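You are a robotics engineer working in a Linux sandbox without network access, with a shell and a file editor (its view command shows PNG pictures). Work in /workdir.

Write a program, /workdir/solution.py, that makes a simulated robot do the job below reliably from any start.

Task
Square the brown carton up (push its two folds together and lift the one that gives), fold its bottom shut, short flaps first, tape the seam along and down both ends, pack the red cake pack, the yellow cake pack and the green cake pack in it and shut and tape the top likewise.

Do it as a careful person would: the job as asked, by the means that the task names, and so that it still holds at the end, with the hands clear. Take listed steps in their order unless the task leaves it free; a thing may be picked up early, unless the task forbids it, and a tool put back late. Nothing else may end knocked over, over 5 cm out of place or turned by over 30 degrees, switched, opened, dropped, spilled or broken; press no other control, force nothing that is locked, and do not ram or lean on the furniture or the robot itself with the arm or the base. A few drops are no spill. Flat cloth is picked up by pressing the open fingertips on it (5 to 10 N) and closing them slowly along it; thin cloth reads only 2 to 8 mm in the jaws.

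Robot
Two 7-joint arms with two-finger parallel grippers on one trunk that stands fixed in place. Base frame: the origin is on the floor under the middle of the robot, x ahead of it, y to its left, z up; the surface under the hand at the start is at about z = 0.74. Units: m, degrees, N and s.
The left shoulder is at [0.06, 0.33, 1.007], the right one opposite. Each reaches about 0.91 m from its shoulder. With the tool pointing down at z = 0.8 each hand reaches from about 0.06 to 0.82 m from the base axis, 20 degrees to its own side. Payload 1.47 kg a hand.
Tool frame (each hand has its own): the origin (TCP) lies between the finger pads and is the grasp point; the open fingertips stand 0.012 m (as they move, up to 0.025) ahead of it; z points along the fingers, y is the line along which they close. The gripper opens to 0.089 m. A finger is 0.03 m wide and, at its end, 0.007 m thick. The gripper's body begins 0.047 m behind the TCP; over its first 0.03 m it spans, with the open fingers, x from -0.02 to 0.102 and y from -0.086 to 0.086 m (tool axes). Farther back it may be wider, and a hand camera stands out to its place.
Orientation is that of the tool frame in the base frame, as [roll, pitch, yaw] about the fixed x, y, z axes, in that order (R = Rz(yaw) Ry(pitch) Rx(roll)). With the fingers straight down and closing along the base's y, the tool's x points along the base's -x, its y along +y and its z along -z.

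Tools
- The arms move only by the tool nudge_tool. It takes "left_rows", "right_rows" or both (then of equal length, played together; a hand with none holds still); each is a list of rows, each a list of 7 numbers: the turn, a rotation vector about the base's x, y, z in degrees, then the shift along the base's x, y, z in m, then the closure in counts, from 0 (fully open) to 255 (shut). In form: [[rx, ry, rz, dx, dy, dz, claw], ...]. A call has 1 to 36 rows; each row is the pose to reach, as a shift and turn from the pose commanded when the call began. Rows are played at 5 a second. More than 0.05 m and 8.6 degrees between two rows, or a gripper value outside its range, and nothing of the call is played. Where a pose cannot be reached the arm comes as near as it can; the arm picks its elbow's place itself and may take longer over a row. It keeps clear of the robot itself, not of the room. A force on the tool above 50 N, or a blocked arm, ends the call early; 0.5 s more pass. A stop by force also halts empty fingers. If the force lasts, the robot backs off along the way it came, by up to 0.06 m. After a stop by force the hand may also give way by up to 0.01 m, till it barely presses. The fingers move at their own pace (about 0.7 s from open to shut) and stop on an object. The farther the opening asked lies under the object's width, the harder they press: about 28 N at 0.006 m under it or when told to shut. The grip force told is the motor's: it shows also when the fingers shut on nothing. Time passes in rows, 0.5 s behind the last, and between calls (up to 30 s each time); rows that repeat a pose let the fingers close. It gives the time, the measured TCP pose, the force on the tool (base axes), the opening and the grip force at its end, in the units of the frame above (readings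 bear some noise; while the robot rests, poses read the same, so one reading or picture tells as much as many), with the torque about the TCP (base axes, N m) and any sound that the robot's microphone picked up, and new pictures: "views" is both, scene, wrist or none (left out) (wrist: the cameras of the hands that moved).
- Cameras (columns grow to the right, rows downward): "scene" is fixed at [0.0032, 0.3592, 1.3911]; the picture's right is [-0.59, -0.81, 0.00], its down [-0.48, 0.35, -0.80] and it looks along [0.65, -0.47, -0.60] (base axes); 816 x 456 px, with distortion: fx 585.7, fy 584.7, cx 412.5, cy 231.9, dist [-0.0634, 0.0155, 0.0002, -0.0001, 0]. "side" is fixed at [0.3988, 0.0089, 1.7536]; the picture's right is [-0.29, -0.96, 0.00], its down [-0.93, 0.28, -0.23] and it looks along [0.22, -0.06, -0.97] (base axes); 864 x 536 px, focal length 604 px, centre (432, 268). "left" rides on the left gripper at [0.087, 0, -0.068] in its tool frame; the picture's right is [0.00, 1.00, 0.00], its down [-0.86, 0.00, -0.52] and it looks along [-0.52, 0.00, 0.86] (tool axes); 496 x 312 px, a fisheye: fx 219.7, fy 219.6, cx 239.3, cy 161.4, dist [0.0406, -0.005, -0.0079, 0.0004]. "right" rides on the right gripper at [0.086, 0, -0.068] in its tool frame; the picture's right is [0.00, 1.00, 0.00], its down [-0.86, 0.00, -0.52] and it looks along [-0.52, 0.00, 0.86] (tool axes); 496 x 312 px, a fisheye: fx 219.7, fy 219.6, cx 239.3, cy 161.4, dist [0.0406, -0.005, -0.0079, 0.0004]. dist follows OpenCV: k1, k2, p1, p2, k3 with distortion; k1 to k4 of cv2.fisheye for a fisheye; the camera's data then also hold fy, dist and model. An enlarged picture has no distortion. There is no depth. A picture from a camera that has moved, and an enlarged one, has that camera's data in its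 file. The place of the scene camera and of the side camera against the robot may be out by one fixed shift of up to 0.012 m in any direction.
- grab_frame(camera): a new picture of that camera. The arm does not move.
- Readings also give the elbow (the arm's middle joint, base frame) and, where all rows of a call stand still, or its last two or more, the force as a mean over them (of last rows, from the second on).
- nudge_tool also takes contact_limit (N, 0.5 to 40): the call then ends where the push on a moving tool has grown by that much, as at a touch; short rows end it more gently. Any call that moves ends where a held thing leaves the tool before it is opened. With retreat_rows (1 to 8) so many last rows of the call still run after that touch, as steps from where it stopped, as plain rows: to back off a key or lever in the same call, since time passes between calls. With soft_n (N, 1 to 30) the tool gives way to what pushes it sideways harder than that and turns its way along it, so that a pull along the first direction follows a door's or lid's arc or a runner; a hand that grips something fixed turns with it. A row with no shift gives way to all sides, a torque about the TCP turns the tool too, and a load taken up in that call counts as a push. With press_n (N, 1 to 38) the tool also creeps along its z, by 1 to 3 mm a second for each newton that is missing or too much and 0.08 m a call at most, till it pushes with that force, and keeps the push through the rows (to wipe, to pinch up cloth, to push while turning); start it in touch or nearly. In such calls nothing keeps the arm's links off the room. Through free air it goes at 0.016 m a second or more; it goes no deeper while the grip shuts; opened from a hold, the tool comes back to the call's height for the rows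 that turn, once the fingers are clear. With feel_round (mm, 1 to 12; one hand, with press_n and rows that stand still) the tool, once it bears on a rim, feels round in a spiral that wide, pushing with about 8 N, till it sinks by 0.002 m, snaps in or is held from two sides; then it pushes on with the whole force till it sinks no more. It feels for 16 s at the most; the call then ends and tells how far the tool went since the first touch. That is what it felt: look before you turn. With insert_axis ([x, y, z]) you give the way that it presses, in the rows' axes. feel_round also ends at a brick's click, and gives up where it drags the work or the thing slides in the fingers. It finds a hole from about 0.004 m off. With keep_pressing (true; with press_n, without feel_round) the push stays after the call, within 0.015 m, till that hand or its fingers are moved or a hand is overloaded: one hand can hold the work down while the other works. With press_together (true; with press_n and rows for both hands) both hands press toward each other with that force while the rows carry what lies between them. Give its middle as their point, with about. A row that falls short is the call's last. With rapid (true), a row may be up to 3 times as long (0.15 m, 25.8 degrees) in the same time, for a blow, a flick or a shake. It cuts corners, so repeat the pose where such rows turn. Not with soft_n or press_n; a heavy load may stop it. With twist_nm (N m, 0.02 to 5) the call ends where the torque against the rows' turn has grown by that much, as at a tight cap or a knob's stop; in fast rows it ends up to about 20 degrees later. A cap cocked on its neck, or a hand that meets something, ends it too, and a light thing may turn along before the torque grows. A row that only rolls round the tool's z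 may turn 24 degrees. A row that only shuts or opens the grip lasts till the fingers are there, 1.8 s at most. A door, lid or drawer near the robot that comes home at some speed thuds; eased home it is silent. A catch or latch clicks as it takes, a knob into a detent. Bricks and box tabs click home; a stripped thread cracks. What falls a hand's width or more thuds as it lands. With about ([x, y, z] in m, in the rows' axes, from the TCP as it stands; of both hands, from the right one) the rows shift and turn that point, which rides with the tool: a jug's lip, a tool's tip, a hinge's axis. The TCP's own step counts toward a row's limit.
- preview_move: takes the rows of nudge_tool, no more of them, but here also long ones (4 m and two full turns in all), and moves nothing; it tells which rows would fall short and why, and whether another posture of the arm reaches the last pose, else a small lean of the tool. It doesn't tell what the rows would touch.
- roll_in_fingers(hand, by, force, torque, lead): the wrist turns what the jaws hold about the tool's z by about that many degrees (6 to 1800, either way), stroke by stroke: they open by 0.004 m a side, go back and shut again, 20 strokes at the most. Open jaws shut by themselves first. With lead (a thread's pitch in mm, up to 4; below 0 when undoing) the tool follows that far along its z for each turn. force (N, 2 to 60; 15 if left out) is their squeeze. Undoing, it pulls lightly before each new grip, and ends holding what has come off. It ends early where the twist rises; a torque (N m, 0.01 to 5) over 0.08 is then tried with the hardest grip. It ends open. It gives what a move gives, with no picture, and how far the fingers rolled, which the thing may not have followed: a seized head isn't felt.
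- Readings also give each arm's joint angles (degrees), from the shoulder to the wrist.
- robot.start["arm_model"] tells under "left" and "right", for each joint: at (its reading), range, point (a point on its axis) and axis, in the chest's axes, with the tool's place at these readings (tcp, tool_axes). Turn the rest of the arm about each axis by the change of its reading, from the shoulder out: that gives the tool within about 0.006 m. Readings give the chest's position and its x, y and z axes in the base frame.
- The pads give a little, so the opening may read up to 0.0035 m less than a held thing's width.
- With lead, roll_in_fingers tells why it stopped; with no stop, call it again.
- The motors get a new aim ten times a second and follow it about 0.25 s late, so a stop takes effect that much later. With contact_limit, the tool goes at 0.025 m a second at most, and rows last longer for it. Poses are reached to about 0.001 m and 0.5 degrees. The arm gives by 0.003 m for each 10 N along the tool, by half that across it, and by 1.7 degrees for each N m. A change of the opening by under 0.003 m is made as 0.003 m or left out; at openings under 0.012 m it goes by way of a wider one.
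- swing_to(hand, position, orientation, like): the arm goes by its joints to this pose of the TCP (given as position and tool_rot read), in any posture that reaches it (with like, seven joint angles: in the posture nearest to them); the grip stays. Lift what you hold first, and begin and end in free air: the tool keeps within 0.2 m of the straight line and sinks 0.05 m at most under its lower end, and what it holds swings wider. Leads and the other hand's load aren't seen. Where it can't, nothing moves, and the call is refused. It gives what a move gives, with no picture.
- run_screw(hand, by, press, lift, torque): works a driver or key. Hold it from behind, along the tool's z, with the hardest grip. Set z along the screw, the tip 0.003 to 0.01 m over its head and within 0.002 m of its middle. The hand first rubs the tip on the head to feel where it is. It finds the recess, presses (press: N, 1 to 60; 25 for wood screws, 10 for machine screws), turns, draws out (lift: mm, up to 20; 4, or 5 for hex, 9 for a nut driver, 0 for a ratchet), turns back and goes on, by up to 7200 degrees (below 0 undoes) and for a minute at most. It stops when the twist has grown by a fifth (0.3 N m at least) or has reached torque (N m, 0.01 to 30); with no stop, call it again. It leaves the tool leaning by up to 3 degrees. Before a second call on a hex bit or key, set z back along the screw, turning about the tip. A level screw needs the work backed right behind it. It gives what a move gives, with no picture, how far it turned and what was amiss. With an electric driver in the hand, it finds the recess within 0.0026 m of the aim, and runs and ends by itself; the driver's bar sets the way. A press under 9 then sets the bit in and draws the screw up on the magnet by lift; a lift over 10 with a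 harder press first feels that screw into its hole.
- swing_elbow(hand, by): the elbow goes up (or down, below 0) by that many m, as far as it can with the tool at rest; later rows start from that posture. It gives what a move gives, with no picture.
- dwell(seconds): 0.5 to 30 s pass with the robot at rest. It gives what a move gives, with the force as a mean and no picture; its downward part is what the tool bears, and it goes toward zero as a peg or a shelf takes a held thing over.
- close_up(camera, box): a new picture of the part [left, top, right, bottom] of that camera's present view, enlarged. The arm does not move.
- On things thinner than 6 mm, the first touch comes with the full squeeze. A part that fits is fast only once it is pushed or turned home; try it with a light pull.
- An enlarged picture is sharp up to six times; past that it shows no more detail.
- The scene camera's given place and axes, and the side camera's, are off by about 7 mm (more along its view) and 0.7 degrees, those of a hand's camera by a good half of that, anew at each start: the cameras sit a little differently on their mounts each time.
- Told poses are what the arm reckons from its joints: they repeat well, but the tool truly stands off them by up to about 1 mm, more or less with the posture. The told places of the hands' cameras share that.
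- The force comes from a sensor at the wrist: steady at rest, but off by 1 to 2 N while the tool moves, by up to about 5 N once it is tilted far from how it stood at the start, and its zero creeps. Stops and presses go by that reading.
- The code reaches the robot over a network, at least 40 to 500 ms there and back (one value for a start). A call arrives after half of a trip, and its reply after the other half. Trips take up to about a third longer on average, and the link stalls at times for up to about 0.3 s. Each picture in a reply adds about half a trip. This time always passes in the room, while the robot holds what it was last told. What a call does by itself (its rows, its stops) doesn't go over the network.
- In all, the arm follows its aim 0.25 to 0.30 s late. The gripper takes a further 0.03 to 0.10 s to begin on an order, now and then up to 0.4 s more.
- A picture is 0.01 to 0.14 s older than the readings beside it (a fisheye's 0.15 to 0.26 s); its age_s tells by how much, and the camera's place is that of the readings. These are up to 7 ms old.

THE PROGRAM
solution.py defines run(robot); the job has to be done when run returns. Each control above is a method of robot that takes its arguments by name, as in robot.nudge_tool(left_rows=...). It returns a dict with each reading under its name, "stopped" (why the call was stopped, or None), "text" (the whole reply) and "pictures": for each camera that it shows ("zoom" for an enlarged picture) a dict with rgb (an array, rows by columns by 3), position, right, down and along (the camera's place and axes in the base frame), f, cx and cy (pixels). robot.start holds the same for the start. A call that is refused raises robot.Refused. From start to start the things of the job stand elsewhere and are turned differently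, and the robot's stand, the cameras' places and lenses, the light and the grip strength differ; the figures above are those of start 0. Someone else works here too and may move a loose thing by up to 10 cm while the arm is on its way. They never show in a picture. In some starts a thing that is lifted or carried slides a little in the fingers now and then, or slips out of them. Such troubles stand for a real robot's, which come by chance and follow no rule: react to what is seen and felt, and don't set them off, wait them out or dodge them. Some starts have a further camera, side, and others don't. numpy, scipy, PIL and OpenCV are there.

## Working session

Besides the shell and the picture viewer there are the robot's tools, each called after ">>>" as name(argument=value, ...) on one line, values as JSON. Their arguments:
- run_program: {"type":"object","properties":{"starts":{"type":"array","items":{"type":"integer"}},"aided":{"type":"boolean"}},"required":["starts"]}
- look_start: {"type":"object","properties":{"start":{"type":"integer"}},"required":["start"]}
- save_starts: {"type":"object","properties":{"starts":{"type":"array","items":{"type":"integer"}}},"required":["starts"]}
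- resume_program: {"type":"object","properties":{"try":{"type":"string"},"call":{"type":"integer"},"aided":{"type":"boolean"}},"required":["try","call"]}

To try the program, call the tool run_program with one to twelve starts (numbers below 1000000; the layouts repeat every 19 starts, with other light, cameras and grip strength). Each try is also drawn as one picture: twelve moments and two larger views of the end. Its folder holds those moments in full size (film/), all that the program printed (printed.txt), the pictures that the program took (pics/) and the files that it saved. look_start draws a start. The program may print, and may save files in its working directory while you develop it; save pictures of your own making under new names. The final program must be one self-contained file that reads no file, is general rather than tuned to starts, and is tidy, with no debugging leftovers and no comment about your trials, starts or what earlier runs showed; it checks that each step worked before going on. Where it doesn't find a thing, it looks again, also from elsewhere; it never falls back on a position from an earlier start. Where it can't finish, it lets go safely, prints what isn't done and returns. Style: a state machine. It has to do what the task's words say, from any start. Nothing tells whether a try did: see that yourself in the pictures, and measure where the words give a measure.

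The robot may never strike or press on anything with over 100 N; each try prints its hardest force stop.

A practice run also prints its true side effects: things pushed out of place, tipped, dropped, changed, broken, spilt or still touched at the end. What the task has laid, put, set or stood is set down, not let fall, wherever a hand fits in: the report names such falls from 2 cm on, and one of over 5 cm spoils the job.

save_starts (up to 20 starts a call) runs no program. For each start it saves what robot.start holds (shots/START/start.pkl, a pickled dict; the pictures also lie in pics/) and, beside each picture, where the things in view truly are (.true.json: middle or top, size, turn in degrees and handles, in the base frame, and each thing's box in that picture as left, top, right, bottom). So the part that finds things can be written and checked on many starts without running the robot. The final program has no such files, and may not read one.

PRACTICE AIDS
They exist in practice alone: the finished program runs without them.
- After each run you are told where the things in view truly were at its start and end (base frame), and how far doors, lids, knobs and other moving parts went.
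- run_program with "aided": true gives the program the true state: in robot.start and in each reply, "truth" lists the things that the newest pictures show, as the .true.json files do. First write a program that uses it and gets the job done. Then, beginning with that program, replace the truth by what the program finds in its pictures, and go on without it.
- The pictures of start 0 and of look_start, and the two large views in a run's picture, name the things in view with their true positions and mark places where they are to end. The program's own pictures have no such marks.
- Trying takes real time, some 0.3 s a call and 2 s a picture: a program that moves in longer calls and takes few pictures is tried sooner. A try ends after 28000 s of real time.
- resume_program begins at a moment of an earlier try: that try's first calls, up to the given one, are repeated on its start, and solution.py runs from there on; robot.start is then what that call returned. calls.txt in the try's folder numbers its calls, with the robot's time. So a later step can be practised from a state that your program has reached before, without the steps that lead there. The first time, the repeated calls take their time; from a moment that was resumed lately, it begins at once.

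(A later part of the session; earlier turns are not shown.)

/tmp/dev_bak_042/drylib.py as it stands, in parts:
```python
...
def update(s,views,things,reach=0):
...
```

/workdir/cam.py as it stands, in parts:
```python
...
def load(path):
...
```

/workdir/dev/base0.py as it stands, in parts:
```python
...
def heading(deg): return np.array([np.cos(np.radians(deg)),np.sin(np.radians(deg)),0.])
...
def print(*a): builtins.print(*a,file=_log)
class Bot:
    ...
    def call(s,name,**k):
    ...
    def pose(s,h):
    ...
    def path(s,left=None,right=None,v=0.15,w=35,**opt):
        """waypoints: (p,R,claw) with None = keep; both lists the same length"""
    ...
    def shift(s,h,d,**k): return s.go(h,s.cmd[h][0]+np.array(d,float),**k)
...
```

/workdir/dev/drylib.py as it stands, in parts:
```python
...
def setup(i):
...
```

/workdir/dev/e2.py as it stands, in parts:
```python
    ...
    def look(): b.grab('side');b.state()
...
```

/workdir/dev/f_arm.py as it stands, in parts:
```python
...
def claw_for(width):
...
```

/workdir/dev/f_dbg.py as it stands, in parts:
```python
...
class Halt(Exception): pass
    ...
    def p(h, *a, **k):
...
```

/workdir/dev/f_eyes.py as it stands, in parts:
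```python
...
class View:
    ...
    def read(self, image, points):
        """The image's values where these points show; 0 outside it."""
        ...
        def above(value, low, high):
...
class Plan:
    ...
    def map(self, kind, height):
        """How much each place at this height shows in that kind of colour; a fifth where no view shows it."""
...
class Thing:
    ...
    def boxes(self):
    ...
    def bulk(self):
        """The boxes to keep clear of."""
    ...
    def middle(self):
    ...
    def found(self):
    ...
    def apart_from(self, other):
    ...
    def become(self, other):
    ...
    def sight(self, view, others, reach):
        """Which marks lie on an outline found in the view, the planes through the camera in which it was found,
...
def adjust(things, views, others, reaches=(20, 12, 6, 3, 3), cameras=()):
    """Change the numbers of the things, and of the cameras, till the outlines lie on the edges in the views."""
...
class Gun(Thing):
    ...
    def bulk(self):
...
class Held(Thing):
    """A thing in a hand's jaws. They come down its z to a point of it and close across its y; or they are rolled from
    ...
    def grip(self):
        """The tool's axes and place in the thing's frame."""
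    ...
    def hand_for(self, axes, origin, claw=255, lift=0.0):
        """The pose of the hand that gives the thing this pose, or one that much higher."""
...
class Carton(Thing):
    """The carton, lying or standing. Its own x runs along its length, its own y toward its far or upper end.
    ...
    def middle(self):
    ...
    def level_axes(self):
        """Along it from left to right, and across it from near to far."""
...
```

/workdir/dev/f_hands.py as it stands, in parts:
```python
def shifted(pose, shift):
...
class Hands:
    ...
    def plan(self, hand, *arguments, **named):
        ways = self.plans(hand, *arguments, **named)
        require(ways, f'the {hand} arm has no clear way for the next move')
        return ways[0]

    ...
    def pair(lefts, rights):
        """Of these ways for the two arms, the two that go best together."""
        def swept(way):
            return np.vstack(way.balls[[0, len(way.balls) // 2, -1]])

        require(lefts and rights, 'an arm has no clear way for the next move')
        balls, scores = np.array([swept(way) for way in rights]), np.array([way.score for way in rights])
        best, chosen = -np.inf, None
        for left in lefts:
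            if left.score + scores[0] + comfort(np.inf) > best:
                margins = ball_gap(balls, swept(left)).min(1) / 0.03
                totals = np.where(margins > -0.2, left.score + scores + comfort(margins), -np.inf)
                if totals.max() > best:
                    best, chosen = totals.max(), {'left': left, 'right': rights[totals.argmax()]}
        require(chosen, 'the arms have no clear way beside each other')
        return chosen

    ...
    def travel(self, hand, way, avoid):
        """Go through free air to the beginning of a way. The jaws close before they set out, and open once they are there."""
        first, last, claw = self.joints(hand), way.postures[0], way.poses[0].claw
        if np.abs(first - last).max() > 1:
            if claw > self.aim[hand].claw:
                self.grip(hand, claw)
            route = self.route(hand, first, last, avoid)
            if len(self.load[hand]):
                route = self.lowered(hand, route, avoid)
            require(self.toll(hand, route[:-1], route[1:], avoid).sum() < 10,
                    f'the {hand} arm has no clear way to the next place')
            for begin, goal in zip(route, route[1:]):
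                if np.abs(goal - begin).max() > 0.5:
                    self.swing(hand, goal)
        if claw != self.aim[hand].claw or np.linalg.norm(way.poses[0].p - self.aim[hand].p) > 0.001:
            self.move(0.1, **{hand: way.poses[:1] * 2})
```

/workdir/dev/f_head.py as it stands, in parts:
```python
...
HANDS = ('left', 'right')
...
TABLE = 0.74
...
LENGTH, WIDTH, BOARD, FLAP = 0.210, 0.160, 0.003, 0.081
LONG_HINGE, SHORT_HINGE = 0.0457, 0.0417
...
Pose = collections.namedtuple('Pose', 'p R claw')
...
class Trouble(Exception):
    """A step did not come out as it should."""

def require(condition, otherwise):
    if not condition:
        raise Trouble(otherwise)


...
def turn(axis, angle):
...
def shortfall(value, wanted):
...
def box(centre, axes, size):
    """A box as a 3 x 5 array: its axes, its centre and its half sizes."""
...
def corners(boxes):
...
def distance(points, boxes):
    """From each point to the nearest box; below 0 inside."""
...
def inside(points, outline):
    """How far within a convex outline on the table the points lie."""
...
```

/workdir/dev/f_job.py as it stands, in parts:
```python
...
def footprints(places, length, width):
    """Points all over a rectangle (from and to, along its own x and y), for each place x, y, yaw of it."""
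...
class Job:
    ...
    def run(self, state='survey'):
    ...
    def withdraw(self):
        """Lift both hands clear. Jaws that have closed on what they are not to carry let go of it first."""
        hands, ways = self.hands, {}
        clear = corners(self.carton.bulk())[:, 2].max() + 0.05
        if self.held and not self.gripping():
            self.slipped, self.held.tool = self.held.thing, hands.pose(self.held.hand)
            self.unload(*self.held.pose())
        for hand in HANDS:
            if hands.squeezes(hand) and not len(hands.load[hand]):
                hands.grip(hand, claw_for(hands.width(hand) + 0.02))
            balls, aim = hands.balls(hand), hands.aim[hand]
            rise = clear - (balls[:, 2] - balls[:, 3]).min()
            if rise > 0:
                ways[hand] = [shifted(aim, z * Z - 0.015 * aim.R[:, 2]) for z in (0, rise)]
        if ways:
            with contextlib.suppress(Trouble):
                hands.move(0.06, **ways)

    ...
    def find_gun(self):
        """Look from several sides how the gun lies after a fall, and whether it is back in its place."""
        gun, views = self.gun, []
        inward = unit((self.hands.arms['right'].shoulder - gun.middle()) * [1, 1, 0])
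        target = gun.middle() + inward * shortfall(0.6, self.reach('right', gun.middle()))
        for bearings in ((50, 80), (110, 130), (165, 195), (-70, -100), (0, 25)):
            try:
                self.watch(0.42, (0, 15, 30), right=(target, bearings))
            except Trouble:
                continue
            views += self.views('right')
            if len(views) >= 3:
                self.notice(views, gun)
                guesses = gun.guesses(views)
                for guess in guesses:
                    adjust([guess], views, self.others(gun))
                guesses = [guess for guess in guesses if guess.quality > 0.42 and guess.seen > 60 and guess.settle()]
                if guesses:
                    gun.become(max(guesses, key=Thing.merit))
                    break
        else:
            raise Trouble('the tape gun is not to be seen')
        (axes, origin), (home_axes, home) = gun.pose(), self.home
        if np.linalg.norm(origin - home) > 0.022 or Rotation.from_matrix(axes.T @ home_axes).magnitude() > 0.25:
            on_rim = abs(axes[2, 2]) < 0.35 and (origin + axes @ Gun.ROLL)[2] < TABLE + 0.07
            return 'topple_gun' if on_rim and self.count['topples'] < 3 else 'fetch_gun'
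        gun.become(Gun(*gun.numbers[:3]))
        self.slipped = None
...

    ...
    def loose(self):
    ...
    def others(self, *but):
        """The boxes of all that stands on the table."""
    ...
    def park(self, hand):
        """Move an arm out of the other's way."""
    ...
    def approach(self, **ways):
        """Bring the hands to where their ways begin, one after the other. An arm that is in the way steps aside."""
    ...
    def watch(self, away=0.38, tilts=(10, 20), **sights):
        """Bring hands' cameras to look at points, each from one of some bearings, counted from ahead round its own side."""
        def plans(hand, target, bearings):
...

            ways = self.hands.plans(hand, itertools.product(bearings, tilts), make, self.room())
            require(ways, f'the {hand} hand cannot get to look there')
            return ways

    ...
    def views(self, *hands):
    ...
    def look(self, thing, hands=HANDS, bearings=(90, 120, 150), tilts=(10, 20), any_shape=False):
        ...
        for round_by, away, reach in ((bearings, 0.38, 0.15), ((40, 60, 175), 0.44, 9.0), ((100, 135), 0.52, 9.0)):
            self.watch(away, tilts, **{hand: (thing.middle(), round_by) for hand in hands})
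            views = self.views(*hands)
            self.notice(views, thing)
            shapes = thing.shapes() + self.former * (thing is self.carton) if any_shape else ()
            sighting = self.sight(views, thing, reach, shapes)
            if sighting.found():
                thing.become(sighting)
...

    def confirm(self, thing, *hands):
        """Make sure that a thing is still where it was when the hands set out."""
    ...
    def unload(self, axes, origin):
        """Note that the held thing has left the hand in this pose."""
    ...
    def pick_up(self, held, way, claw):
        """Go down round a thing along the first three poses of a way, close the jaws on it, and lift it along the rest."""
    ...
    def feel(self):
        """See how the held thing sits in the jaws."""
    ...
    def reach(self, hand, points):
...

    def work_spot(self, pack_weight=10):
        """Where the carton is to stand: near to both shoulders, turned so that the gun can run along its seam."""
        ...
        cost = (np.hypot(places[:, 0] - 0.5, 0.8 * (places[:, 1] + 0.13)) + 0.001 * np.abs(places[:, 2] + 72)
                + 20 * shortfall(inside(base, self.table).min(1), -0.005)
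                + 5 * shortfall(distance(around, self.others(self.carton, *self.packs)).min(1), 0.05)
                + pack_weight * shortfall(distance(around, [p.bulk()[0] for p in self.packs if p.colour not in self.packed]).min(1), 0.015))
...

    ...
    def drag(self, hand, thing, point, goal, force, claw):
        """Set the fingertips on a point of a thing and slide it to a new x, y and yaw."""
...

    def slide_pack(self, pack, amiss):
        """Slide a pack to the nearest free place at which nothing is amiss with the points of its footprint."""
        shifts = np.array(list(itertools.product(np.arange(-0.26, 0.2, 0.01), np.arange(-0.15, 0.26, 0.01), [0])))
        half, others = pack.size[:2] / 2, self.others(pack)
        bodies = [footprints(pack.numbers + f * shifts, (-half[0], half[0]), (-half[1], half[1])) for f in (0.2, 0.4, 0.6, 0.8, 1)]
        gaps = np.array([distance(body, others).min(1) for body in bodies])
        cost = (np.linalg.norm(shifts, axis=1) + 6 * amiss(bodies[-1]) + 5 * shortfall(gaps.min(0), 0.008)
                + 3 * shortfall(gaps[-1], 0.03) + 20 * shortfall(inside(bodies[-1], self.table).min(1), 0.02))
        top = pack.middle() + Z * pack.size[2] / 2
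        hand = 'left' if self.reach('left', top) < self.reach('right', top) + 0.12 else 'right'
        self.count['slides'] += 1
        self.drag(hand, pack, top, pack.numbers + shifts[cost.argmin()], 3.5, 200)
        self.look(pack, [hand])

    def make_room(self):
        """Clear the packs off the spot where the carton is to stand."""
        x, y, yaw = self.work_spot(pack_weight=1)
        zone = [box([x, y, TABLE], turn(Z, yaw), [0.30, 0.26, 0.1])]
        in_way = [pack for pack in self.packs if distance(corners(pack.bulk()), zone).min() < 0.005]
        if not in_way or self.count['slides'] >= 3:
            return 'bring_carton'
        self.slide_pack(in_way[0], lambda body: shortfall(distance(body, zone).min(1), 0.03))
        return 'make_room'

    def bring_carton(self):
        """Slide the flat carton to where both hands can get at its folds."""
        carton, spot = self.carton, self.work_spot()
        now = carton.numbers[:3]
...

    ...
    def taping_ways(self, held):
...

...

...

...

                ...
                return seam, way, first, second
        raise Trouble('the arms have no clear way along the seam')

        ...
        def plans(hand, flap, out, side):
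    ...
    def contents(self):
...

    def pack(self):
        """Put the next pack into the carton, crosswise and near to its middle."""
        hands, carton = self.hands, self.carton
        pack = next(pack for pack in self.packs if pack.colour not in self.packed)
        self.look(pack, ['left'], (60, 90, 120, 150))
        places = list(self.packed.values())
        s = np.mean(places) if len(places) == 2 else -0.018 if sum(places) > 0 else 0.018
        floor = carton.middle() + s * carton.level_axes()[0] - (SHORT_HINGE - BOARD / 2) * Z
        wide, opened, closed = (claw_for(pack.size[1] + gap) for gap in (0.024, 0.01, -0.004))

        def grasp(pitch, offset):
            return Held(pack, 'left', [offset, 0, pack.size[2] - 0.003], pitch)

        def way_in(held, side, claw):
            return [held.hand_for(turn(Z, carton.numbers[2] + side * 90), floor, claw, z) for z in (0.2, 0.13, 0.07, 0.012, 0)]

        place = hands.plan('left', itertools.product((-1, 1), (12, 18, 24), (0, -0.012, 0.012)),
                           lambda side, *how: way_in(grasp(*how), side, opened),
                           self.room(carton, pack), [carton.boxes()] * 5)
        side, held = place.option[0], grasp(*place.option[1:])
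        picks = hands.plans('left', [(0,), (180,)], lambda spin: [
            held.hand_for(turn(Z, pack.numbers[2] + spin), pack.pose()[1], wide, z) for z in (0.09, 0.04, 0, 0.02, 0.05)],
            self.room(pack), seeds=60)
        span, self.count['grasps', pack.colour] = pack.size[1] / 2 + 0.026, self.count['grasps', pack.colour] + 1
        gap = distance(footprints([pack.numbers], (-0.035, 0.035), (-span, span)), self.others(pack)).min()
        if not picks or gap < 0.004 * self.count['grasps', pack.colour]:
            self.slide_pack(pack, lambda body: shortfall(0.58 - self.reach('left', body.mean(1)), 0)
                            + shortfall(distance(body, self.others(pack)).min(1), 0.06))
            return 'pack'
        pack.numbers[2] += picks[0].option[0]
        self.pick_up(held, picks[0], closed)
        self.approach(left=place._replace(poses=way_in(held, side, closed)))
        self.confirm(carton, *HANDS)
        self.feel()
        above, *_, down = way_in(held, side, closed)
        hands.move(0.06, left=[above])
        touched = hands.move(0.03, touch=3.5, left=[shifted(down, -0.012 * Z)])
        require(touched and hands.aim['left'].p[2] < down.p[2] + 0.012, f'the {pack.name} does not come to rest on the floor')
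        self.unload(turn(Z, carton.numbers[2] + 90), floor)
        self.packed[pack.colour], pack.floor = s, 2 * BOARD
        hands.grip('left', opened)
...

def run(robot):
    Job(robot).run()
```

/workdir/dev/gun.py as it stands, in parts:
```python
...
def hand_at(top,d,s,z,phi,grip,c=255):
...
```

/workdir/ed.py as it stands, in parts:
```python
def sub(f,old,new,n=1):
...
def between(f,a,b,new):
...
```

```bash
cd /workdir; cat ed.py; cat dev/drylib.py; grep -n "def apart_from" -A12 dev/f_eyes.py; grep -n "def found" -A6 dev/f_eyes.py; grep -n "def merit" -A4 dev/f_eyes.py; grep -n "^def locate" -A32 dev/f_eyes.py
```

```text
def sub(f,old,new,n=1):
    s=open(f'/workdir/dev/{f}.py').read();assert old in s,(f,old);open(f'/workdir/dev/{f}.py','w').write(s.replace(old,new,n))
def between(f,a,b,new):
    s=open(f'/workdir/dev/{f}.py').read();i=s.index(a);k=s.index(b,i) if b else len(s);open(f'/workdir/dev/{f}.py','w').write(s[:i]+new+s[k:])
import pickle,sys,time,traceback
for f in ('f_head','f_eyes','f_arm','f_hands','f_job'): exec(compile(open(f'/workdir/dev/{f}.py').read(),f,'exec'))
exec(open('/workdir/dev/explain.py').read())
np.set_printoptions(precision=2,suppress=True,linewidth=170)
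V='-v' in sys.argv;X_='-x' in sys.argv;UNTIL=([a[2:] for a in sys.argv if a.startswith('-u')]+['done'])[0]
class Fake:
    class Refused(Exception): pass
    def __init__(s,i):
        s.start=pickle.load(open(f'/workdir/shots/{i}/start.pkl','rb'));s.arms={h:Arm(s.start,h) for h in HANDS}
        s.q={h:np.array(s.start[h+'_joint angles']) for h in HANDS};s.t=0;s.err=0
    def reply(s):
        r={'stopped':None}
        for h in HANDS:
            (p,),(R,),_,_=s.arms[h].forward(s.q[h])
            r.update({h+'_position':p,h+'_tool_rot':Rotation.from_matrix(R).as_euler('xyz',degrees=True),h+'_joint angles':s.q[h],h+'_force':[0,0,0],h+'_width':.05,h+'_finger_force':0})
        return r
    def dwell(s,seconds): s.t+=seconds;return s.reply()
    def swing_to(s,hand,position,like,orientation): s.t+=1.5+np.abs(s.q[hand]-like).max()/90;s.q[hand]=np.array(like);return s.reply()
    def nudge_tool(s,contact_limit=None,**k):
        for n,rows in k.items():
            h=n[:-5];(p,),(R,),_,_=s.arms[h].forward(s.q[h])
            if contact_limit: rows=rows[:max(1,len(rows)*11//20)]
            for r in rows[2::3]+rows[-1:]:
                (s.q[h],),(e,)=s.arms[h].solve(p+r[3:6],Rotation.from_rotvec(r[:3],degrees=True).as_matrix()@R,s.q[h],10);s.err=max(s.err,e)
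        s.t+=len(rows)/5+.6;r=s.reply()
        if contact_limit: r['stopped']='row %d force as was asked'%len(rows)
        return r
def require(c,m):
    if not c and 'no clear way' in m: raise Trouble(m)
Hands.press=lambda s,h,d,f,z,*a:0.004
Job.views=lambda s,*h:[]
def sight(s,views,t,*a):
    t.quality,t.seen=1,99;return t
Job.sight=sight;Job.confirm=lambda s,*a:None;Job.feel=lambda s:None;Job.gripping=lambda s:True;View.shows_tape=None
def check_tape(s):
    s.ends_taped=1+s.carton.other_end_shut;return 'done' if s.carton.other_end_shut else 'turn_over'
Job.check_tape=check_tape
_expect=Job.expect
Job.expect=lambda s,f,g:_expect(s,[-30 if a==-24 else a for a in f],g)
_plans=Hands.plans;_plan=Hands.plan;_pair=Hands.pair;notes=[];last={}
def plans(s,hand,options,make,*a,**k):
    tag=f'{hand[0]}:{make.__qualname__.replace("Job.","").replace(".<locals>","")}';options=list(options);last[hand]=tag
    W=_plans(s,hand,options,make,*a,**k)
    if not W or W[0].margins.min()<.25:
        notes.append(tag+(' %s%.1f'%('cjre'[W[0].margins.argmin()],W[0].margins.min()) if W else ' NONE'))
        if X_: print('    ',tag);explain(s,hand,options,make,*a,**k,top=1 if W else 3)
    return W
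def show(h,w):
    if V and 'watch' not in last[h]: print('    ',last[h],w.option,w.margins,w.postures[0].round(0))
def plan(s,hand,*a,**k):
    w=_plan(s,hand,*a,**k);show(hand,w);return w
def pair(a,b):
    c=_pair(a,b);g=ball_gap(np.vstack(c['left'].balls),np.vstack(c['right'].balls)).min()
    for h in c: show(h,c[h])
    m=min(g/.03,*(w.margins.min() for w in c.values()))
    if V: print('     gap %.3f'%g)
    if m<.25: notes.append('pair %s %.1f'%(last['left'],m))
    return c
Hands.plans=plans;Hands.plan=plan;Hands.pair=staticmethod(pair)
_swing=Hands.swing
L=pickle.load(open('/workdir/v/layouts.pkl','rb'))
def setup(i):
    r=Fake(i);j=Job(r);W,table=L[i];j.table=table.reshape(-1,2).astype(float);notes.clear();j.hands.table=j.table
    for t,v in zip([j.carton,*j.packs,j.gun,j.leaflet],W.values()): t.numbers[:len(v)]=v
    return r,j
def swing(s,h,q,*a):
    q0=s.joints(h);d=np.abs(q-q0).max()
    if '-s' in sys.argv: print('        swing',h,q0.round(0),q.round(0),'%.0f'%d)
    s.robot.swung=getattr(s.robot,'swung',0)+d;_swing(s,h,q,*a)
Hands.swing=swing
_d=open('/workdir/dev/f_dbg.py').read();exec(_d[_d.index('def plain'):_d.index('class Spy')]);exec(_d[_d.index('def tell'):_d.index('def snapshot')])
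sys.path.insert(0,'/workdir');from go import load
def snap(run,n,state=None):
    d=[x for x in load(run) if x['kind']=='state' and x['n']==n and state in (None,x['state'])][-1]
    r=Fake(0);r.start.update(d['model']);r.arms={h:Arm(r.start,h) for h in HANDS};j=Job(r)
    j.__dict__.update(unplain(d['job'][0]));j.hands.__dict__.update(unplain(d['job'][1]));j.hands.table=j.table
    same={t.name:t for t in (j.carton,j.gun,*j.packs)}
    if j.held: j.held.thing=same[j.held.thing.name]
    if j.slipped: j.slipped=same[j.slipped.name]
    for h in HANDS:
        if 'joints' in d: r.q[h]=d['joints'][h]
        else: r.q[h]=j.hands.plan(h,[()],lambda:[j.hands.aim[h]],[j.SLAB],seeds=80).postures[0]
    j.hands.reading=r.reply();notes.clear()
    return r,j,d['state']
217:    def apart_from(self, other):
218-        x, y, yaw = self.numbers[:3] - other.numbers[:3]
219-        return np.hypot(x, y) > self.tolerance or abs(yaw) > 6
220-
221-    def become(self, other):
222-        vars(self).update(vars(other))
223-
224-    def mark_points(self, boxes, which):
225-        """Places along the boxes' edges, and the directions of those edges."""
226-        marks = self.marks[which]
227-        b = boxes[marks[:, 0].astype(int)]
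228-        return (b[:, :, 3] + np.einsum('nij,nj->ni', b[:, :, :3], marks[:, 2:] * b[:, :, 4]),
229-                b[np.arange(len(b)), :, marks[:, 1].astype(int)])
203:    def found(self):
204-        return self.quality > self.least_quality and self.seen >= self.least_seen
205-
206-    def merit(self):
207-        return self.quality ** 2 * self.seen ** 0.5
208-
209-    def looks_right(self, views):
206:    def merit(self):
207-        return self.quality ** 2 * self.seen ** 0.5
208-
209-    def looks_right(self, views):
210-        """Whether the outline that was found is this thing's and not another's."""
291:def locate(thing, views, others, table, reach):
292-    """A copy of the thing, fitted where it was or wherever else within reach of there it fits better."""
293-    was, fits = thing.numbers, []
294-    for x, y, yaw in [was[:3], *Plan(views).candidates(thing, table, reach)]:
295-        fit = copy.copy(thing)
296-        fit.numbers = guess = np.array([x, y, was[2] + wrap(yaw - was[2], thing.period), *was[3:]])
297-        adjust([fit], views, others)
298-        stayed = all(abs(drift) < most for drift, most in zip(fit.numbers - guess, (0.1, 0.1, 35, 30)))
299-        fit.quality *= stayed and fit.looks_right(views)
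300-        fits.append(fit)
301-    return max(fits, key=Thing.merit)
302-
303-
304-class Pack(Thing):
305-    """A cake pack, lying on a face or on a long side, on the table or on the carton's floor."""
306-
307-    def __init__(self, colour, x, y, yaw, size=PACK):
308-        self.colour, self.name, self.size, self.floor = colour, colour + ' pack', size, 0.0
309-        super().__init__(x, y, yaw)
310-
311-    def parts(self):
312-        return [('pack', box([0, 0, self.size[2] / 2], EYE, self.size))]
313-
314-    def pose(self):
315-        return turn(Z, self.numbers[2]), np.array([*self.numbers[:2], TABLE + self.floor])
316-
317-    def shapes(self):
318-        return [Pack(self.colour, *self.numbers, self.size[[0, 2, 1]])]
319-
320-    def balls(self):
321-        return np.array([(s, 0, self.size[2] / 2, 0.034) for s in (-0.042, 0, 0.042)])
322-
323-    def looks_right(self, views):
```

```bash
cd /workdir; mkdir -p dev_bak_056; cp dev/f_*.py dev_bak_056/; cat > /tmp/e1.py <<'EOF'
import sys; sys.path.insert(0,'/workdir')
from ed import *
between('f_hands','    def move(self, speed, touch=None, **ways):','    def shift(self, hand','''    def rows(self, speed, ways):
        """For each hand, the small steps that lead through its poses; and for each step, which of the poses it makes for."""
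        rows, goals = {h: [self.aim[h]] for h in ways}, []
        for k in range(max(map(len, ways.values()))):
            legs = {h: (rows[h][-1], way[min(k, len(way) - 1)]) for h, way in ways.items()}
            turns = {h: Rotation.from_matrix(b.R @ a.R.T) for h, (a, b) in legs.items()}
            count = int(np.ceil(max(max(1, 5 * np.linalg.norm(b.p - a.p) / speed, np.degrees(turns[h].magnitude()) / 7)
                                    for h, (a, b) in legs.items()) - 1e-6))
            goals += [k] * count
            for h, (a, b) in legs.items():
                rows[h] += [Pose(a.p + f * (b.p - a.p), Rotation.from_rotvec(f * turns[h].as_rotvec()).as_matrix() @ a.R,
                                 round(a.claw + f * (b.claw - a.claw))) for f in np.arange(1, count + 1) / count]
        return {h: way[1:] for h, way in rows.items()}, goals

    def move(self, speed, touch=None, **ways):
        """Lead the hands through their lists of poses, together. With touch, tell whether a push that hard ended it."""
        rows, goals = self.rows(speed, ways)
        for first in range(0, len(goals), 36):
            reply = self.call('nudge_tool', **({'contact_limit': touch} if touch else {}), **{
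                h + '_rows': [[*Rotation.from_matrix(R @ self.aim[h].R.T).as_rotvec(degrees=True).tolist(),
                               *(p - self.aim[h].p).tolist(), int(claw)] for p, R, claw in way[first:first + 36]]
                for h, way in rows.items()})
            stop, short = reply['stopped'], ''.join(reply[key] for key in reply if 'out of reach' in key)
            played = max(int((re.findall(r'row (\\d+)', stop or short) or [36])[0]), 1)
            last = min(first + played, len(goals)) - 1
            self.aim.update({h: way[last] for h, way in rows.items()})
            if stop or short:
                self.aim = {h: self.pose(h) if h in rows or 'force' in str(stop) else self.aim[h] for h in HANDS}
                if stop and touch and 'as was asked' in stop:
                    return True
                require(not stop or 'left the tool' in stop and not any(len(self.load[h]) for h in rows), stop)
                rest = {h: way[min(goals[last], len(way) - 1):] for h, way in ways.items()}
                if not stop:
                    require(all(np.linalg.norm(way[0].p - self.aim[h].p) < 0.05 for h, way in rest.items()),
                            'a hand could not reach its place')
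                    rest = {h: way[1:] for h, way in rest.items() if way[1:]}
                return bool(rest) and self.move(speed, touch, **rest)
        return False

''')
between('f_job','    def notice(self, views, but):','    def look(self, thing','''    def doubt(self, views, thing, sighting, margin):
        """Take a sighting back to the thing's known place, unless it fits better than there by this margin."""
        nearby = copy.copy(thing)
        nearby.spread = np.array([0.002, 0.002, 1, *thing.spread[3:]])
        adjust([nearby], views, self.others(thing), (6, 3, 3))
        if sighting.quality < nearby.quality + margin:
            sighting.numbers, sighting.quality, sighting.seen = nearby.numbers, nearby.quality, nearby.seen
        return sighting

    def notice(self, views, but):
        """Note if things other than that one are plainly somewhere else."""
        for thing in self.loose():
            if thing not in (but, self.slipped, *self.contents()):
                sighting = self.sight(views, thing)
                if sighting.found() and sighting.quality > 0.7 and sighting.apart_from(thing):
                    if self.doubt(views, thing, sighting, 0.25).apart_from(thing):
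                        thing.become(sighting)

''')
between('f_job','''        views, nearby = self.views(*hands), copy.copy(thing)''','''        if sighting.found() and sighting.apart_from(thing):
            thing.become(sighting)
            raise''','''        views = self.views(*hands)
        sighting = self.doubt(views, thing, self.sight(views, thing), 0.1)
''')
EOF
python3 /tmp/e1.py; cat dev/d9.py; export OMP_NUM_THREADS=1; (timeout 500 python3 dev/d11.py left > /tmp/l.txt &  timeout 500 python3 dev/d11.py right > /tmp/r.txt; wait); paste /tmp/l.txt /tmp/r.txt
```

```text
exec(open('/workdir/dev/drylib.py').read())
r,j,state=snap('052_start10',773,'tape');H=j.hands
j.packs=[];j.packed={};j.leaflet.numbers[0]=1.5
for x in [float(a) for a in sys.argv[1:]]:
  for y in (-.10,-.14,-.18,-.22):
    out=[]
    for yaw in (-58,-65,-72,-80):
        j.carton.numbers[:3]=x,y,yaw
        try:
            seam,w,f,s=j.taping_ways(j.held)
            t=H.arms['right'].off_trunk(w.balls).min()
            out.append('%3d j%.1f r%.1f t%3.0f p%.1f/%.1f'%(w.option[0],w.margins[1],w.margins[2],t*1000,s.margins.min(),f.margins.min()))
        except Trouble as e: out.append(' '*26+'-')
    print(x,y,' | '.join(out),flush=True)
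0.5 -0.08 0.603 c0.5 r 1.5 | c0.5 r 1.5 | c0.5 r 1.5 | c0.5 r 1.5	0.5 -0.08 0.506 c0.5 r 1.5 | c0.5 r 1.5 | c0.5 r 1.5 | c0.5 r 1.5
0.5 -0.11 0.624 c0.5 r 1.5 | c0.5 r 1.5 | c0.5 r 1.5 | c0.5 r 1.5	0.5 -0.11 0.492 c0.5 r 1.5 | c0.5 r 1.5 | c0.5 r 1.5 | c0.5 r 1.5
0.5 -0.14 0.646 c0.5 r 1.5 | c0.5 r 1.1 | c0.5 r 1.5 | c0.5 r 1.5	0.5 -0.14 0.479 c0.5 r 1.5 | c0.5 r 1.5 | c0.5 r 1.5 | c0.5 r 1.5
0.5 -0.17 0.668 c0.5 r 1.4 | c0.5 r 0.5 | c0.5 r 1.5 | c0.5 r 1.0	0.5 -0.17 0.468 c0.5 r 1.5 | c0.5 r 1.5 | c0.5 r 1.5 | c0.5 r 1.5
0.54 -0.08 0.633 c0.5 r 1.5 | c0.5 r 1.5 | c0.5 r 1.5 | c0.5 r 1.5	0.54 -0.08 0.541 c0.5 r 1.5 | c0.5 r 1.5 | c0.5 r 1.5 | c0.5 r 1.5
0.54 -0.11 0.653 c0.5 r 1.5 | c0.5 r 1.1 | c0.5 r 1.5 | c0.5 r 1.5	0.54 -0.11 0.528 c0.5 r 1.5 | c0.5 r 1.5 | c0.5 r 1.5 | c0.5 r 1.5
0.54 -0.14 0.674 c0.5 r 1.4 | c0.5 r 0.6 | c0.5 r 1.5 | c0.5 r 1.0	0.54 -0.14 0.516 c0.5 r 1.5 | c0.5 r 1.5 | c0.5 r 1.5 | c0.5 r 1.5
0.54 -0.17 0.695 c0.5 r 0.9 | c0.5 r 0.0 | c0.5 r 1.2 | c0.5 r 0.4	0.54 -0.17 0.506 c0.5 r 1.5 | c0.5 r 1.5 | c0.5 r 1.5 | c0.5 r 1.5
0.58 -0.08 0.664 c0.5 r 1.5 | c0.5 r 1.1 | c0.5 r 1.5 | c0.5 r 1.4	0.58 -0.08 0.577 c0.5 r 1.5 | c0.5 r 1.5 | c0.5 r 1.5 | c0.5 r 1.5
0.58 -0.11 0.683 c0.5 r 1.4 | c0.5 r 0.5 | c0.5 r 1.5 | c0.5 r 0.9	0.58 -0.11 0.564 c0.5 r 1.5 | c0.5 r 1.5 | c0.5 r 1.5 | c0.5 r 1.5
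0.58 -0.14 0.703 c0.5 r 0.8 | c0.5 r 0.0 | c0.5 r 1.2 | c0.5 r 0.4	0.58 -0.14 0.554 c0.5 r 1.5 | c0.5 r 1.5 | c0.5 r 1.5 | c0.5 r 1.5
0.58 -0.17 0.723 c0.5 r 0.3 |     -      | c0.5 r 0.6 | c-0.2 r 0.0	0.58 -0.17 0.544 c0.5 r 1.5 | c0.5 r 1.5 | c0.5 r 1.5 | c0.5 r 1.5
0.6 -0.08 0.680 c0.5 r 1.5 | c0.5 r 0.7 | c0.5 r 1.5 | c0.5 r 1.1	0.6 -0.08 0.595 c0.5 r 1.5 | c0.5 r 1.5 | c0.5 r 1.5 | c0.5 r 1.5
0.6 -0.11 0.698 c0.5 r 1.0 | c0.5 r 0.2 | c0.5 r 1.4 | c0.5 r 0.6	0.6 -0.11 0.583 c0.5 r 1.5 | c0.5 r 1.5 | c0.5 r 1.5 | c0.5 r 1.5
0.6 -0.14 0.718 c0.5 r 0.5 |     -      | c0.5 r 0.9 | c0.5 r 0.1	0.6 -0.14 0.572 c0.5 r 1.5 | c0.5 r 1.5 | c0.5 r 1.5 | c0.5 r 1.5
0.6 -0.17 0.738 c0.2 r 0.0 |     -      | c0.5 r 0.3 |     -     	0.6 -0.17 0.563 c0.5 r 1.5 | c0.5 r 1.5 | c0.5 r 1.5 | c0.5 r 1.5
```

```bash
cd /workdir; cat > /tmp/e2.py <<'EOF'
import sys; sys.path.insert(0,'/workdir')
from ed import *
sub('f_head','''def require(condition, otherwise):
    if not condition:
        raise Trouble(otherwise)
''','''class NoWay(Trouble):
    """No move was found for a step, and none was made."""


def require(condition, otherwise, kind=Trouble):
    if not condition:
        raise kind(otherwise)
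''')
sub('f_hands',"""        require(ways, f'the {hand} arm has no clear way for the next move')
        return ways[0]""","""        require(ways, f'the {hand} arm has no clear way for the next move', NoWay)
        return ways[0]""")
sub('f_hands',"'an arm has no clear way for the next move')","'an arm has no clear way for the next move', NoWay)")
sub('f_hands',"'the arms have no clear way beside each other')","'the arms have no clear way beside each other', NoWay)")
sub('f_hands',"""        require(ways, f'the {hand} arm has no clear way for the next move')
        distinct""","""        require(ways, f'the {hand} arm has no clear way for the next move', NoWay)
        distinct""")
sub('f_hands',"f'the {hand} arm has no clear way to the next place')","f'the {hand} arm has no clear way to the next place', NoWay)")
sub('f_job',"f'the {hand} hand cannot get to look there')","f'the {hand} hand cannot get to look there', NoWay)")
sub('f_job',"""            except Trouble:
                continue
            views += self.views('right')""","""            except NoWay:
                continue
            views += self.views('right')""")
sub('f_job',"""            with contextlib.suppress(Trouble):
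                second =""","""            with contextlib.suppress(NoWay):
                second =""")
sub('f_job',"raise Trouble('the arms have no clear way along the seam')","raise NoWay('the arms have no clear way along the seam')")
sub('f_job',"""            self.watch(away, tilts, **{hand: (thing.middle(), round_by) for hand in hands})
            views = self.views(*hands)
""","""            try:
                self.watch(away, tilts, **{hand: (thing.middle(), round_by) for hand in hands})
            except NoWay:
                continue
            views = self.views(*hands)
""")
sub('f_job',"""                + 20 * shortfall(inside(base, self.table).min(1), -0.005)
""","""                + 20 * shortfall(inside(base, self.table).min(1), -0.005) + 3 * shortfall(0.675, self.reach('left', base[:, 17]))
""".replace("shortfall(0.675, self.reach('left', base[:, 17]))","shortfall(0.675, self.reach('left', base.mean(1)))"))
sub('f_job',"""    def work_spot(self""","""    def hand_at(self, pack):
        return 'left' if self.reach('left', pack.middle()) < self.reach('right', pack.middle()) + 0.07 else 'right'

    def work_spot(self""")
between('f_job','    def slide_pack(self, pack, amiss):','    def bring_carton','''    def slide_pack(self, pack, amiss):
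        """Slide a pack to the nearest free place at which nothing is amiss with its footprint. Tell if there was one."""
        shifts = np.array(list(itertools.product(np.arange(-0.26, 0.2, 0.01), np.arange(-0.26, 0.26, 0.01), [0])))
        half, others, hand = pack.size[:2] / 2, self.others(pack), self.hand_at(pack)
        bodies = [footprints(pack.numbers + f * shifts, (-half[0], half[0]), (-half[1], half[1])) for f in np.linspace(0, 1, 9)]
        gaps = np.array([distance(body, others).min(1) for body in bodies])
        cost = (np.linalg.norm(shifts, axis=1) + 6 * amiss(bodies[-1]) + 100 * shortfall(gaps.min(0), np.minimum(gaps[0], 0.008))
                + 3 * shortfall(gaps[-1], 0.03) + 20 * shortfall(inside(bodies[-1], self.table).min(1), 0.02))
        shift = shifts[cost.argmin()]
        if np.linalg.norm(shift) < 0.005:
            return False
        self.count['slides'] += 1
        self.drag(hand, pack, pack.middle() + Z * pack.size[2] / 2, pack.numbers + shift, 3.5, 200)
        self.look(pack, [hand])
        return True

    def make_room(self):
        """Clear the packs off the spot where the carton is to stand."""
        x, y, yaw = self.work_spot(pack_weight=1)
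        zone = [box([x, y, TABLE], turn(Z, yaw), [0.30, 0.26, 0.1])]
        for pack in self.packs:
            if self.count['slides'] < 4 and distance(corners(pack.bulk()), zone).min() < 0.005:
                if self.slide_pack(pack, lambda body: shortfall(distance(body, zone).min(1), 0.03)):
                    return 'make_room'
        return 'bring_carton'

''')
between('f_job','    def pack(self):','def run(robot)','''    def pack(self):
        """Put the next pack into the carton, crosswise and near to its middle. If no hand can take it, slide it first."""
        hands, carton = self.hands, self.carton
        pack = next(pack for pack in self.packs if pack.colour not in self.packed)
        self.look(pack, [self.hand_at(pack)], (60, 90, 120, 150))
        places = list(self.packed.values())
        s = np.mean(places) if len(places) == 2 else -0.018 if sum(places) > 0 else 0.018
        floor = carton.middle() + s * carton.level_axes()[0] - (SHORT_HINGE - BOARD / 2) * Z
        wide, opened, closed = (claw_for(pack.size[1] + gap) for gap in (0.024, 0.01, -0.004))

        def grasp(hand, pitch, offset):
            return Held(pack, hand, [offset, 0, pack.size[2] - 0.003], pitch)

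        def way_in(held, side, claw):
            return [held.hand_for(turn(Z, carton.numbers[2] + side * 90), floor, claw, z) for z in (0.2, 0.13, 0.07, 0.012, 0)]

        def way_to(held, spin):
            return [held.hand_for(turn(Z, pack.numbers[2] + spin), pack.pose()[1], wide, z) for z in (0.09, 0.04, 0, 0.02, 0.05)]

        able, choices = [], []
        for hand in HANDS:
            for place in hands.plans(hand, itertools.product((-1, 1), (12, 18, 24), (0, -0.012, 0.012)),
                                     lambda side, *how: way_in(grasp(hand, *how), side, opened),
                                     self.room(carton, pack), [carton.boxes()] * 5)[:1]:
                able.append(hand)
                held = grasp(hand, *place.option[1:])
                picks = hands.plans(hand, [(held, 0), (held, 180)], way_to, self.room(pack), seeds=60)
                choices += [(pick, place) for pick in picks[:1]]
        require(able, 'no hand has a clear way into the carton', NoWay)
        span, room = pack.size[1] / 2 + 0.026, 0.004 * (1 + self.count['grasps', pack.colour])
        cramped = distance(footprints([pack.numbers], (-0.035, 0.035), (-span, span)), self.others(pack)).min() < room
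        if (cramped or not choices) and self.slide_pack(pack, lambda body: (
                shortfall(0.6, np.min([self.reach(hand, body.mean(1)) for hand in able], 0))
                + shortfall(distance(body, self.others(pack)).min(1), 0.06))):
            return 'pack'
        require(choices, f'no hand has a clear way to the {pack.name}', NoWay)
        pick, place = max(choices, key=lambda ways: ways[0].score + ways[1].score)
        (held, spin), side = pick.option, place.option[0]
        self.count['grasps', pack.colour] += 1
        pack.numbers[2] += spin
        self.pick_up(held, pick, closed)
        self.approach(**{held.hand: place._replace(poses=way_in(held, side, closed))})
        self.confirm(carton, *HANDS)
        self.feel()
        above, *_, down = way_in(held, side, closed)
        hands.move(0.06, **{held.hand: [above]})
        touched = hands.move(0.03, touch=3.5, **{held.hand: [shifted(down, -0.012 * Z)]})
        require(touched and hands.aim[held.hand].p[2] < down.p[2] + 0.012, f'the {pack.name} does not come to rest on the floor')
        self.unload(turn(Z, carton.numbers[2] + 90), floor)
        self.packed[pack.colour], pack.floor = s, 2 * BOARD
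        hands.grip(held.hand, opened)
        hands.move(0.08, **{held.hand: [above._replace(claw=opened)]})
        return 'check_packs'


''')
EOF
python3 /tmp/e2.py; sed -i 's/^def require(c,m):/def require(c,m,k=Trouble):/; s/if not c and .no clear way. in m: raise Trouble(m)/if not c and k is NoWay: raise k(m)/' dev/drylib.py; grep -n "def require" -A2 dev/drylib.py; grep -n "^def shortfall" -A2 dev/f_head.py; grep -n "shortfall(0.58" dev/f_job.py | cut -c1-200; grep -n "class Held" -A75 dev/f_eyes.py
```

```text
28:def require(c,m,k=Trouble):
29-    if not c and k is NoWay: raise k(m)
30-Hands.press=lambda s,h,d,f,z,*a:0.004
80:def shortfall(value, wanted):
81-    return np.maximum(wanted - value, 0)
82-
521:                + 3 * shortfall(0.58 - self.reach('left', folds[:, 14]), 0) + 3 * shortfall(0.58 - self.reach('right', folds[:, 20]), 0)
418:class Held(Thing):
419-    """A thing in a hand's jaws. They come down its z to a point of it and close across its y; or they are rolled from
420-    there about its x. They are pitched toward that x, with the camera on that side (1) or on the other (-1).
421-
422-    Its numbers: how far they have slid along and across it since, and pivoted, and how far it seems to lie aside."""
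423-    spread, least_seen, least_quality = np.array([0.006, 0.006, 8, 0.0015]), 8, 0.42
424-
425-    def __init__(self, thing, hand, point, pitch, side=1, roll=0, hangs=False):
426-        self.thing, self.hand, self.point, self.pitch, self.side = thing, hand, np.array(point), pitch, side
427-        self.rolled, self.hangs, self.tool = turn(X, roll), hangs, None
428-        self.width = self.squeezed = 2 * abs(self.rolled[:, 1] @ thing.parts()[0][1][:, 4])
429-        super().__init__(0, 0, 0, 0)
430-        self.marks = thing.marks
431-
432-    def parts(self):
433-        return self.thing.parts()
434-
435-    def grip(self):
436-        """The tool's axes and place in the thing's frame."""
437-        along, up, pivot, _ = self.numbers
438-        axes = self.rolled @ turn(Y, -self.pitch - pivot) @ frame(-Z, self.side * X)
439-        return axes, self.point + self.rolled @ [along, 0, up] - 0.013 * self.hangs * axes[:, 2]
440-
441-    def pose(self):
442-        R, p = self.grip()
443-        return self.tool.R @ R.T, self.tool.p + self.tool.R @ (self.numbers[3] * Y - R.T @ p)
444-
445-    def hand_for(self, axes, origin, claw=255, lift=0.0):
446-        """The pose of the hand that gives the thing this pose, or one that much higher."""
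447-        R, p = self.grip()
448-        return Pose(origin + axes @ p + lift * Z, axes @ R, claw)
449-
450-    def balls(self):
451-        (R, p), balls = self.grip(), self.thing.balls()
452-        return np.column_stack([(balls[:, :3] - p) @ R, balls[:, 3] + 0.02 * self.hangs])
453-
454-    def pivoted(self, angle):
455-        other = copy.copy(self)
456-        other.numbers = self.numbers + [0, 0, angle, 0]
457-        return other
458-
459-    def roll_shown(self, view):
460-        """How much of the gun's roll shows in its colours; the blue of its hub counts for half, as the handle is blue too."""
461-        rim = corners(self.boxes()[self.kinds == 'tape'])
462-        points = rim.mean(0) + np.array([0.3, 0.6, 0.85])[:, None, None] * (rim - rim.mean(0))
463-        return view.read(np.maximum(view.kinds['tape'], view.kinds['blue'] / 2), points).mean()
464-
465-    def raised(self, axes, origin, dip):
466-        """The pose of a gun that the jaws have raised from this one, about its nose, till it dips by that angle."""
467-        jaws = axes @ self.rolled[:, 1]
468-        spin = turn(jaws * np.sign(jaws @ np.cross(Z, axes[:, 0])), dip + np.degrees(np.arcsin(axes[2, 0])))
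469-        return spin @ axes, origin + (axes - spin @ axes) @ Gun.NOSE
470-
471-    def arc(self, axes, origin, dips, claw):
472-        """Poses of the hand that raise or lower the gun about its nose. The hand does not turn: the gun pivots."""
473-        poses = [self.raised(axes, origin, dip) for dip in dips]
474-        places = [at + R @ self.point for R, at in poses]
475-        return [shifted(self.hand_for(*poses[0], claw), place - places[0]) for place in places]
476-
477-
478-class Leaflet(Thing):
479-    """A leaning board; its origin is the middle of its lower edge."""
480-    period = 360
481-
482-    def parts(self):
483-        slope = turn(X, 63)
484-        return [('white', box(slope @ [0, 0.1485, -0.001], slope, [0.42, 0.297, 0.002])),
485-                ('', box([0, 0.165, 0.125], EYE, [0.40, 0.055, 0.25]))]
486-
487-    def pattern(self):
488-        return [('white', 0, (-0.2, 0.2, 0, 0.03), 1), ('white', 0, (-0.2, 0.2, -0.03, 0), -1),
489-                ('table', 0, (-0.2, 0.2, 0, 0.05), -0.5), ('white', 0, (-0.27, -0.22, 0, 0.03), -0.6),
490-                ('white', 0, (0.22, 0.27, 0, 0.03), -0.6)]
491-
492-
493-class Carton(Thing):
```

```bash
cd /workdir; python3 - <<'EOF'
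from ed import *
sub('f_job',"3 * shortfall(0.58 - self.reach('left', folds[:, 14]), 0) + 3 * shortfall(0.58 - self.reach('right', folds[:, 20]), 0)","3 * shortfall(0.58, self.reach('left', folds[:, 14])) + 3 * shortfall(0.58, self.reach('right', folds[:, 20]))")
EOF
cat > dev/d12.py <<'EOF'
exec(open('/workdir/dev/drylib.py').read())
# packing with packs moved at random
seed=int(([a[2:] for a in sys.argv if a.startswith('-r')]+['0'])[0])
for i in [int(a) for a in sys.argv[1:] if a[0]!='-'] or range(19):
    t0=time.time();r,j=setup(i);rng=np.random.default_rng(i+100*seed);state='make_room'
    used=[];pu=j.pick_up
    def pick_up(held,*a): used.append(held.hand[0]+'%.2f'%j.reach(held.hand,held.thing.middle()));pu(held,*a)
    j.pick_up=pick_up
    try:
        while state=='make_room': state=j.make_room()
        s0=j.count['slides'];spot=j.work_spot()
        j.carton=Carton(True,True,*spot,90,(0,0,-30,-30));j.park('left');j.park('right')
        for p in j.packs if seed else ():
            for _ in range(50):
                d=heading(rng.uniform(0,360))*rng.uniform(.05,.1)+[0,0,rng.uniform(-20,20)]
                b=footprints([p.numbers+d],(-.068,.068),(-.028,.028))
                if distance(b,j.others(p)).min()>.01 and inside(b,j.table).min()>.01: p.numbers=p.numbers+d;break
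        was=[p.numbers.copy() for p in j.packs]
        state='check_packs';n=0
        while state!='fold_short' and n<25:
            n+=1;state=getattr(j,state)()
            if V: print('  ',state,[p.numbers for p in j.packs])
    except Trouble as e: notes.append(f'STOP in {state}: {e} {was}')
    print(i,'spot',spot,'slides',s0,j.count['slides']-s0,used,'n',n,'cpu=%.0f'%(time.time()-t0),'; '.join(x for x in notes if 'STOP' in x or 'NONE' not in x),flush=True)
EOF
export OMP_NUM_THREADS=1; (timeout 570 python3 dev/d12.py 0 1 2 3 4 5 6 7 8 9 > /tmp/l.txt 2>&1 &  timeout 570 python3 dev/d12.py 10 11 12 13 14 15 16 17 18 > /tmp/r.txt 2>&1; wait); cat /tmp/l.txt /tmp/r.txt | cut -c1-330
```

```text
0 spot [  0.5   -0.14 -72.  ] slides 0 0 ['l0.56', 'l0.57', 'l0.70'] n 11 cpu=6 
1 spot [  0.5   -0.13 -72.  ] slides 0 0 ['l0.48', 'r0.62', 'l0.70'] n 11 cpu=6 
2 spot [  0.47  -0.15 -72.  ] slides 0 0 ['l0.38', 'l0.49', 'l0.71'] n 11 cpu=6 
3 spot [  0.5   -0.13 -72.  ] slides 1 0 ['r0.71', 'l0.45', 'l0.70'] n 11 cpu=7 
4 spot [  0.53  -0.13 -72.  ] slides 0 1 ['l0.42', 'l0.53', 'l0.72'] n 12 cpu=7 
5 spot [  0.5   -0.13 -72.  ] slides 0 0 ['r0.67', 'l0.45', 'l0.60'] n 11 cpu=6 
6 spot [  0.54  -0.13 -72.  ] slides 0 0 ['r0.61', 'l0.60', 'l0.73'] n 11 cpu=6 l:pack.way_to r0.1
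7 spot [  0.52  -0.13 -72.  ] slides 0 1 ['l0.45', 'l0.60', 'l0.65'] n 12 cpu=7 
8 spot [  0.5   -0.13 -72.  ] slides 2 0 ['l0.44', 'l0.53', 'l0.77'] n 11 cpu=7 l:pack.way_to r-0.1
9 spot [  0.5   -0.13 -72.  ] slides 0 0 ['l0.42', 'l0.57', 'l0.62'] n 11 cpu=6 
10 spot [  0.5   -0.13 -72.  ] slides 1 1 ['l0.37', 'l0.40', 'l0.63'] n 12 cpu=8 
11 spot [  0.5   -0.13 -72.  ] slides 2 1 ['l0.42', 'l0.60', 'r0.53'] n 12 cpu=9 
12 spot [  0.5   -0.13 -72.  ] slides 1 0 ['l0.39', 'l0.49', 'l0.65'] n 11 cpu=7 
13 spot [  0.53  -0.15 -72.  ] slides 1 1 ['r0.63', 'l0.64', 'l0.60'] n 12 cpu=7 
14 spot [  0.58  -0.1  -72.  ] slides 0 1 ['l0.49', 'l0.63', 'l0.60'] n 12 cpu=7 
15 spot [  0.5   -0.13 -65.  ] slides 2 1 ['l0.71', 'l0.51', 'l0.60'] n 12 cpu=9 l:pack.way_to c0.2; r:pack.way_to c0.2
16 spot [  0.5   -0.13 -72.  ] slides 0 0 ['r0.64', 'l0.59', 'l0.74'] n 11 cpu=6 
17 spot [  0.5   -0.13 -72.  ] slides 0 0 ['r0.56', 'l0.50', 'l0.59'] n 11 cpu=5 r:push_pack.back c0.1; pair l:push_pack.push 0.1
18 spot [  0.58  -0.1  -72.  ] slides 2 0 ['l0.51', 'l0.77', 'l0.65'] n 11 cpu=7 
```

```bash
cd /workdir; python3 - <<'EOF'
from ed import *
sub('f_job',"""        if (cramped or not choices) and self.slide_pack(""","""        strained = all(pick.margins.min() < 0.1 for pick, _ in choices)
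        if (cramped or strained) and self.slide_pack(""")
EOF
export OMP_NUM_THREADS=1; (for s in 1 2; do timeout 280 python3 dev/d12.py -r$s; done > /tmp/l.txt 2>&1 &  for s in 3 4; do timeout 280 python3 dev/d12.py -r$s; done > /tmp/r.txt 2>&1; wait); cat /tmp/l.txt /tmp/r.txt | grep -E "STOP|n (1[4-9]|2.)|Error" | cut -c1-430; cat /tmp/l.txt /tmp/r.txt | wc -l
```

```text
3 spot [  0.5   -0.13 -72.  ] slides 1 1 [] n 2 cpu=3 STOP in pack: the left arm has no clear way for the next move [array([   0.66,   -0.07, -115.95]), array([   0.49,    0.13, -179.14]), array([  0.73,   0.15, -88.29])]
14 spot [  0.58  -0.1  -72.  ] slides 0 1 ['l0.49', 'l0.69'] n 10 cpu=5 l:watch.plans.make e-0.0; STOP in pack: the left arm has no clear way for the next move [array([   0.55,    0.3 , -133.77]), array([  0.74,   0.21, -87.96]), array([  0.93,   0.21, -94.01])]
18 spot [  0.58  -0.1  -72.  ] slides 2 1 ['l0.51'] n 7 cpu=5 STOP in pack: no hand has a clear way to the yellow pack [array([   0.56,    0.23, -132.68]), array([   0.74,   -0.02, -162.5 ]), array([   0.64,    0.15, -109.67])]
18 spot [  0.58  -0.1  -72.  ] slides 2 2 ['l0.48'] n 8 cpu=7 STOP in pack: no hand has a clear way to the yellow pack [array([   0.56,    0.21, -104.99]), array([   0.69,    0.08, -161.99]), array([   0.65,    0.24, -104.52])]
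18 spot [  0.58  -0.1  -72.  ] slides 2 1 ['l0.56'] n 7 cpu=6 l:drag.make c-0.0; STOP in pack: no hand has a clear way to the yellow pack [array([   0.6 ,    0.2 , -111.49]), array([   0.74,   -0.03, -154.01]), array([   0.7 ,    0.12, -115.3 ])]
14 spot [  0.58  -0.1  -72.  ] slides 0 2 ['l0.55', 'l0.60'] n 11 cpu=6 l:pack.way_to c0.0; l:watch.plans.make r0.1; STOP in pack: the left arm has no clear way for the next move [array([   0.61,    0.28, -134.17]), array([   0.7 ,    0.11, -119.61]), array([  0.92,   0.15, -97.31])]
15 spot [  0.5   -0.13 -65.  ] slides 2 0 [] n 2 cpu=3 STOP in pack: no hand has a clear way to the red pack [array([   0.7 ,   -0.1 , -163.33]), array([  0.45,   0.12, -83.29]), array([   0.72,    0.09, -113.92])]
18 spot [  0.58  -0.1  -72.  ] slides 2 1 ['l0.46'] n 6 cpu=5 STOP in pack: the left arm has no clear way for the next move [array([  0.52,   0.25, -98.3 ]), array([   0.76,   -0.05, -179.28]), array([   0.75,    0.28, -103.55])]
76
```

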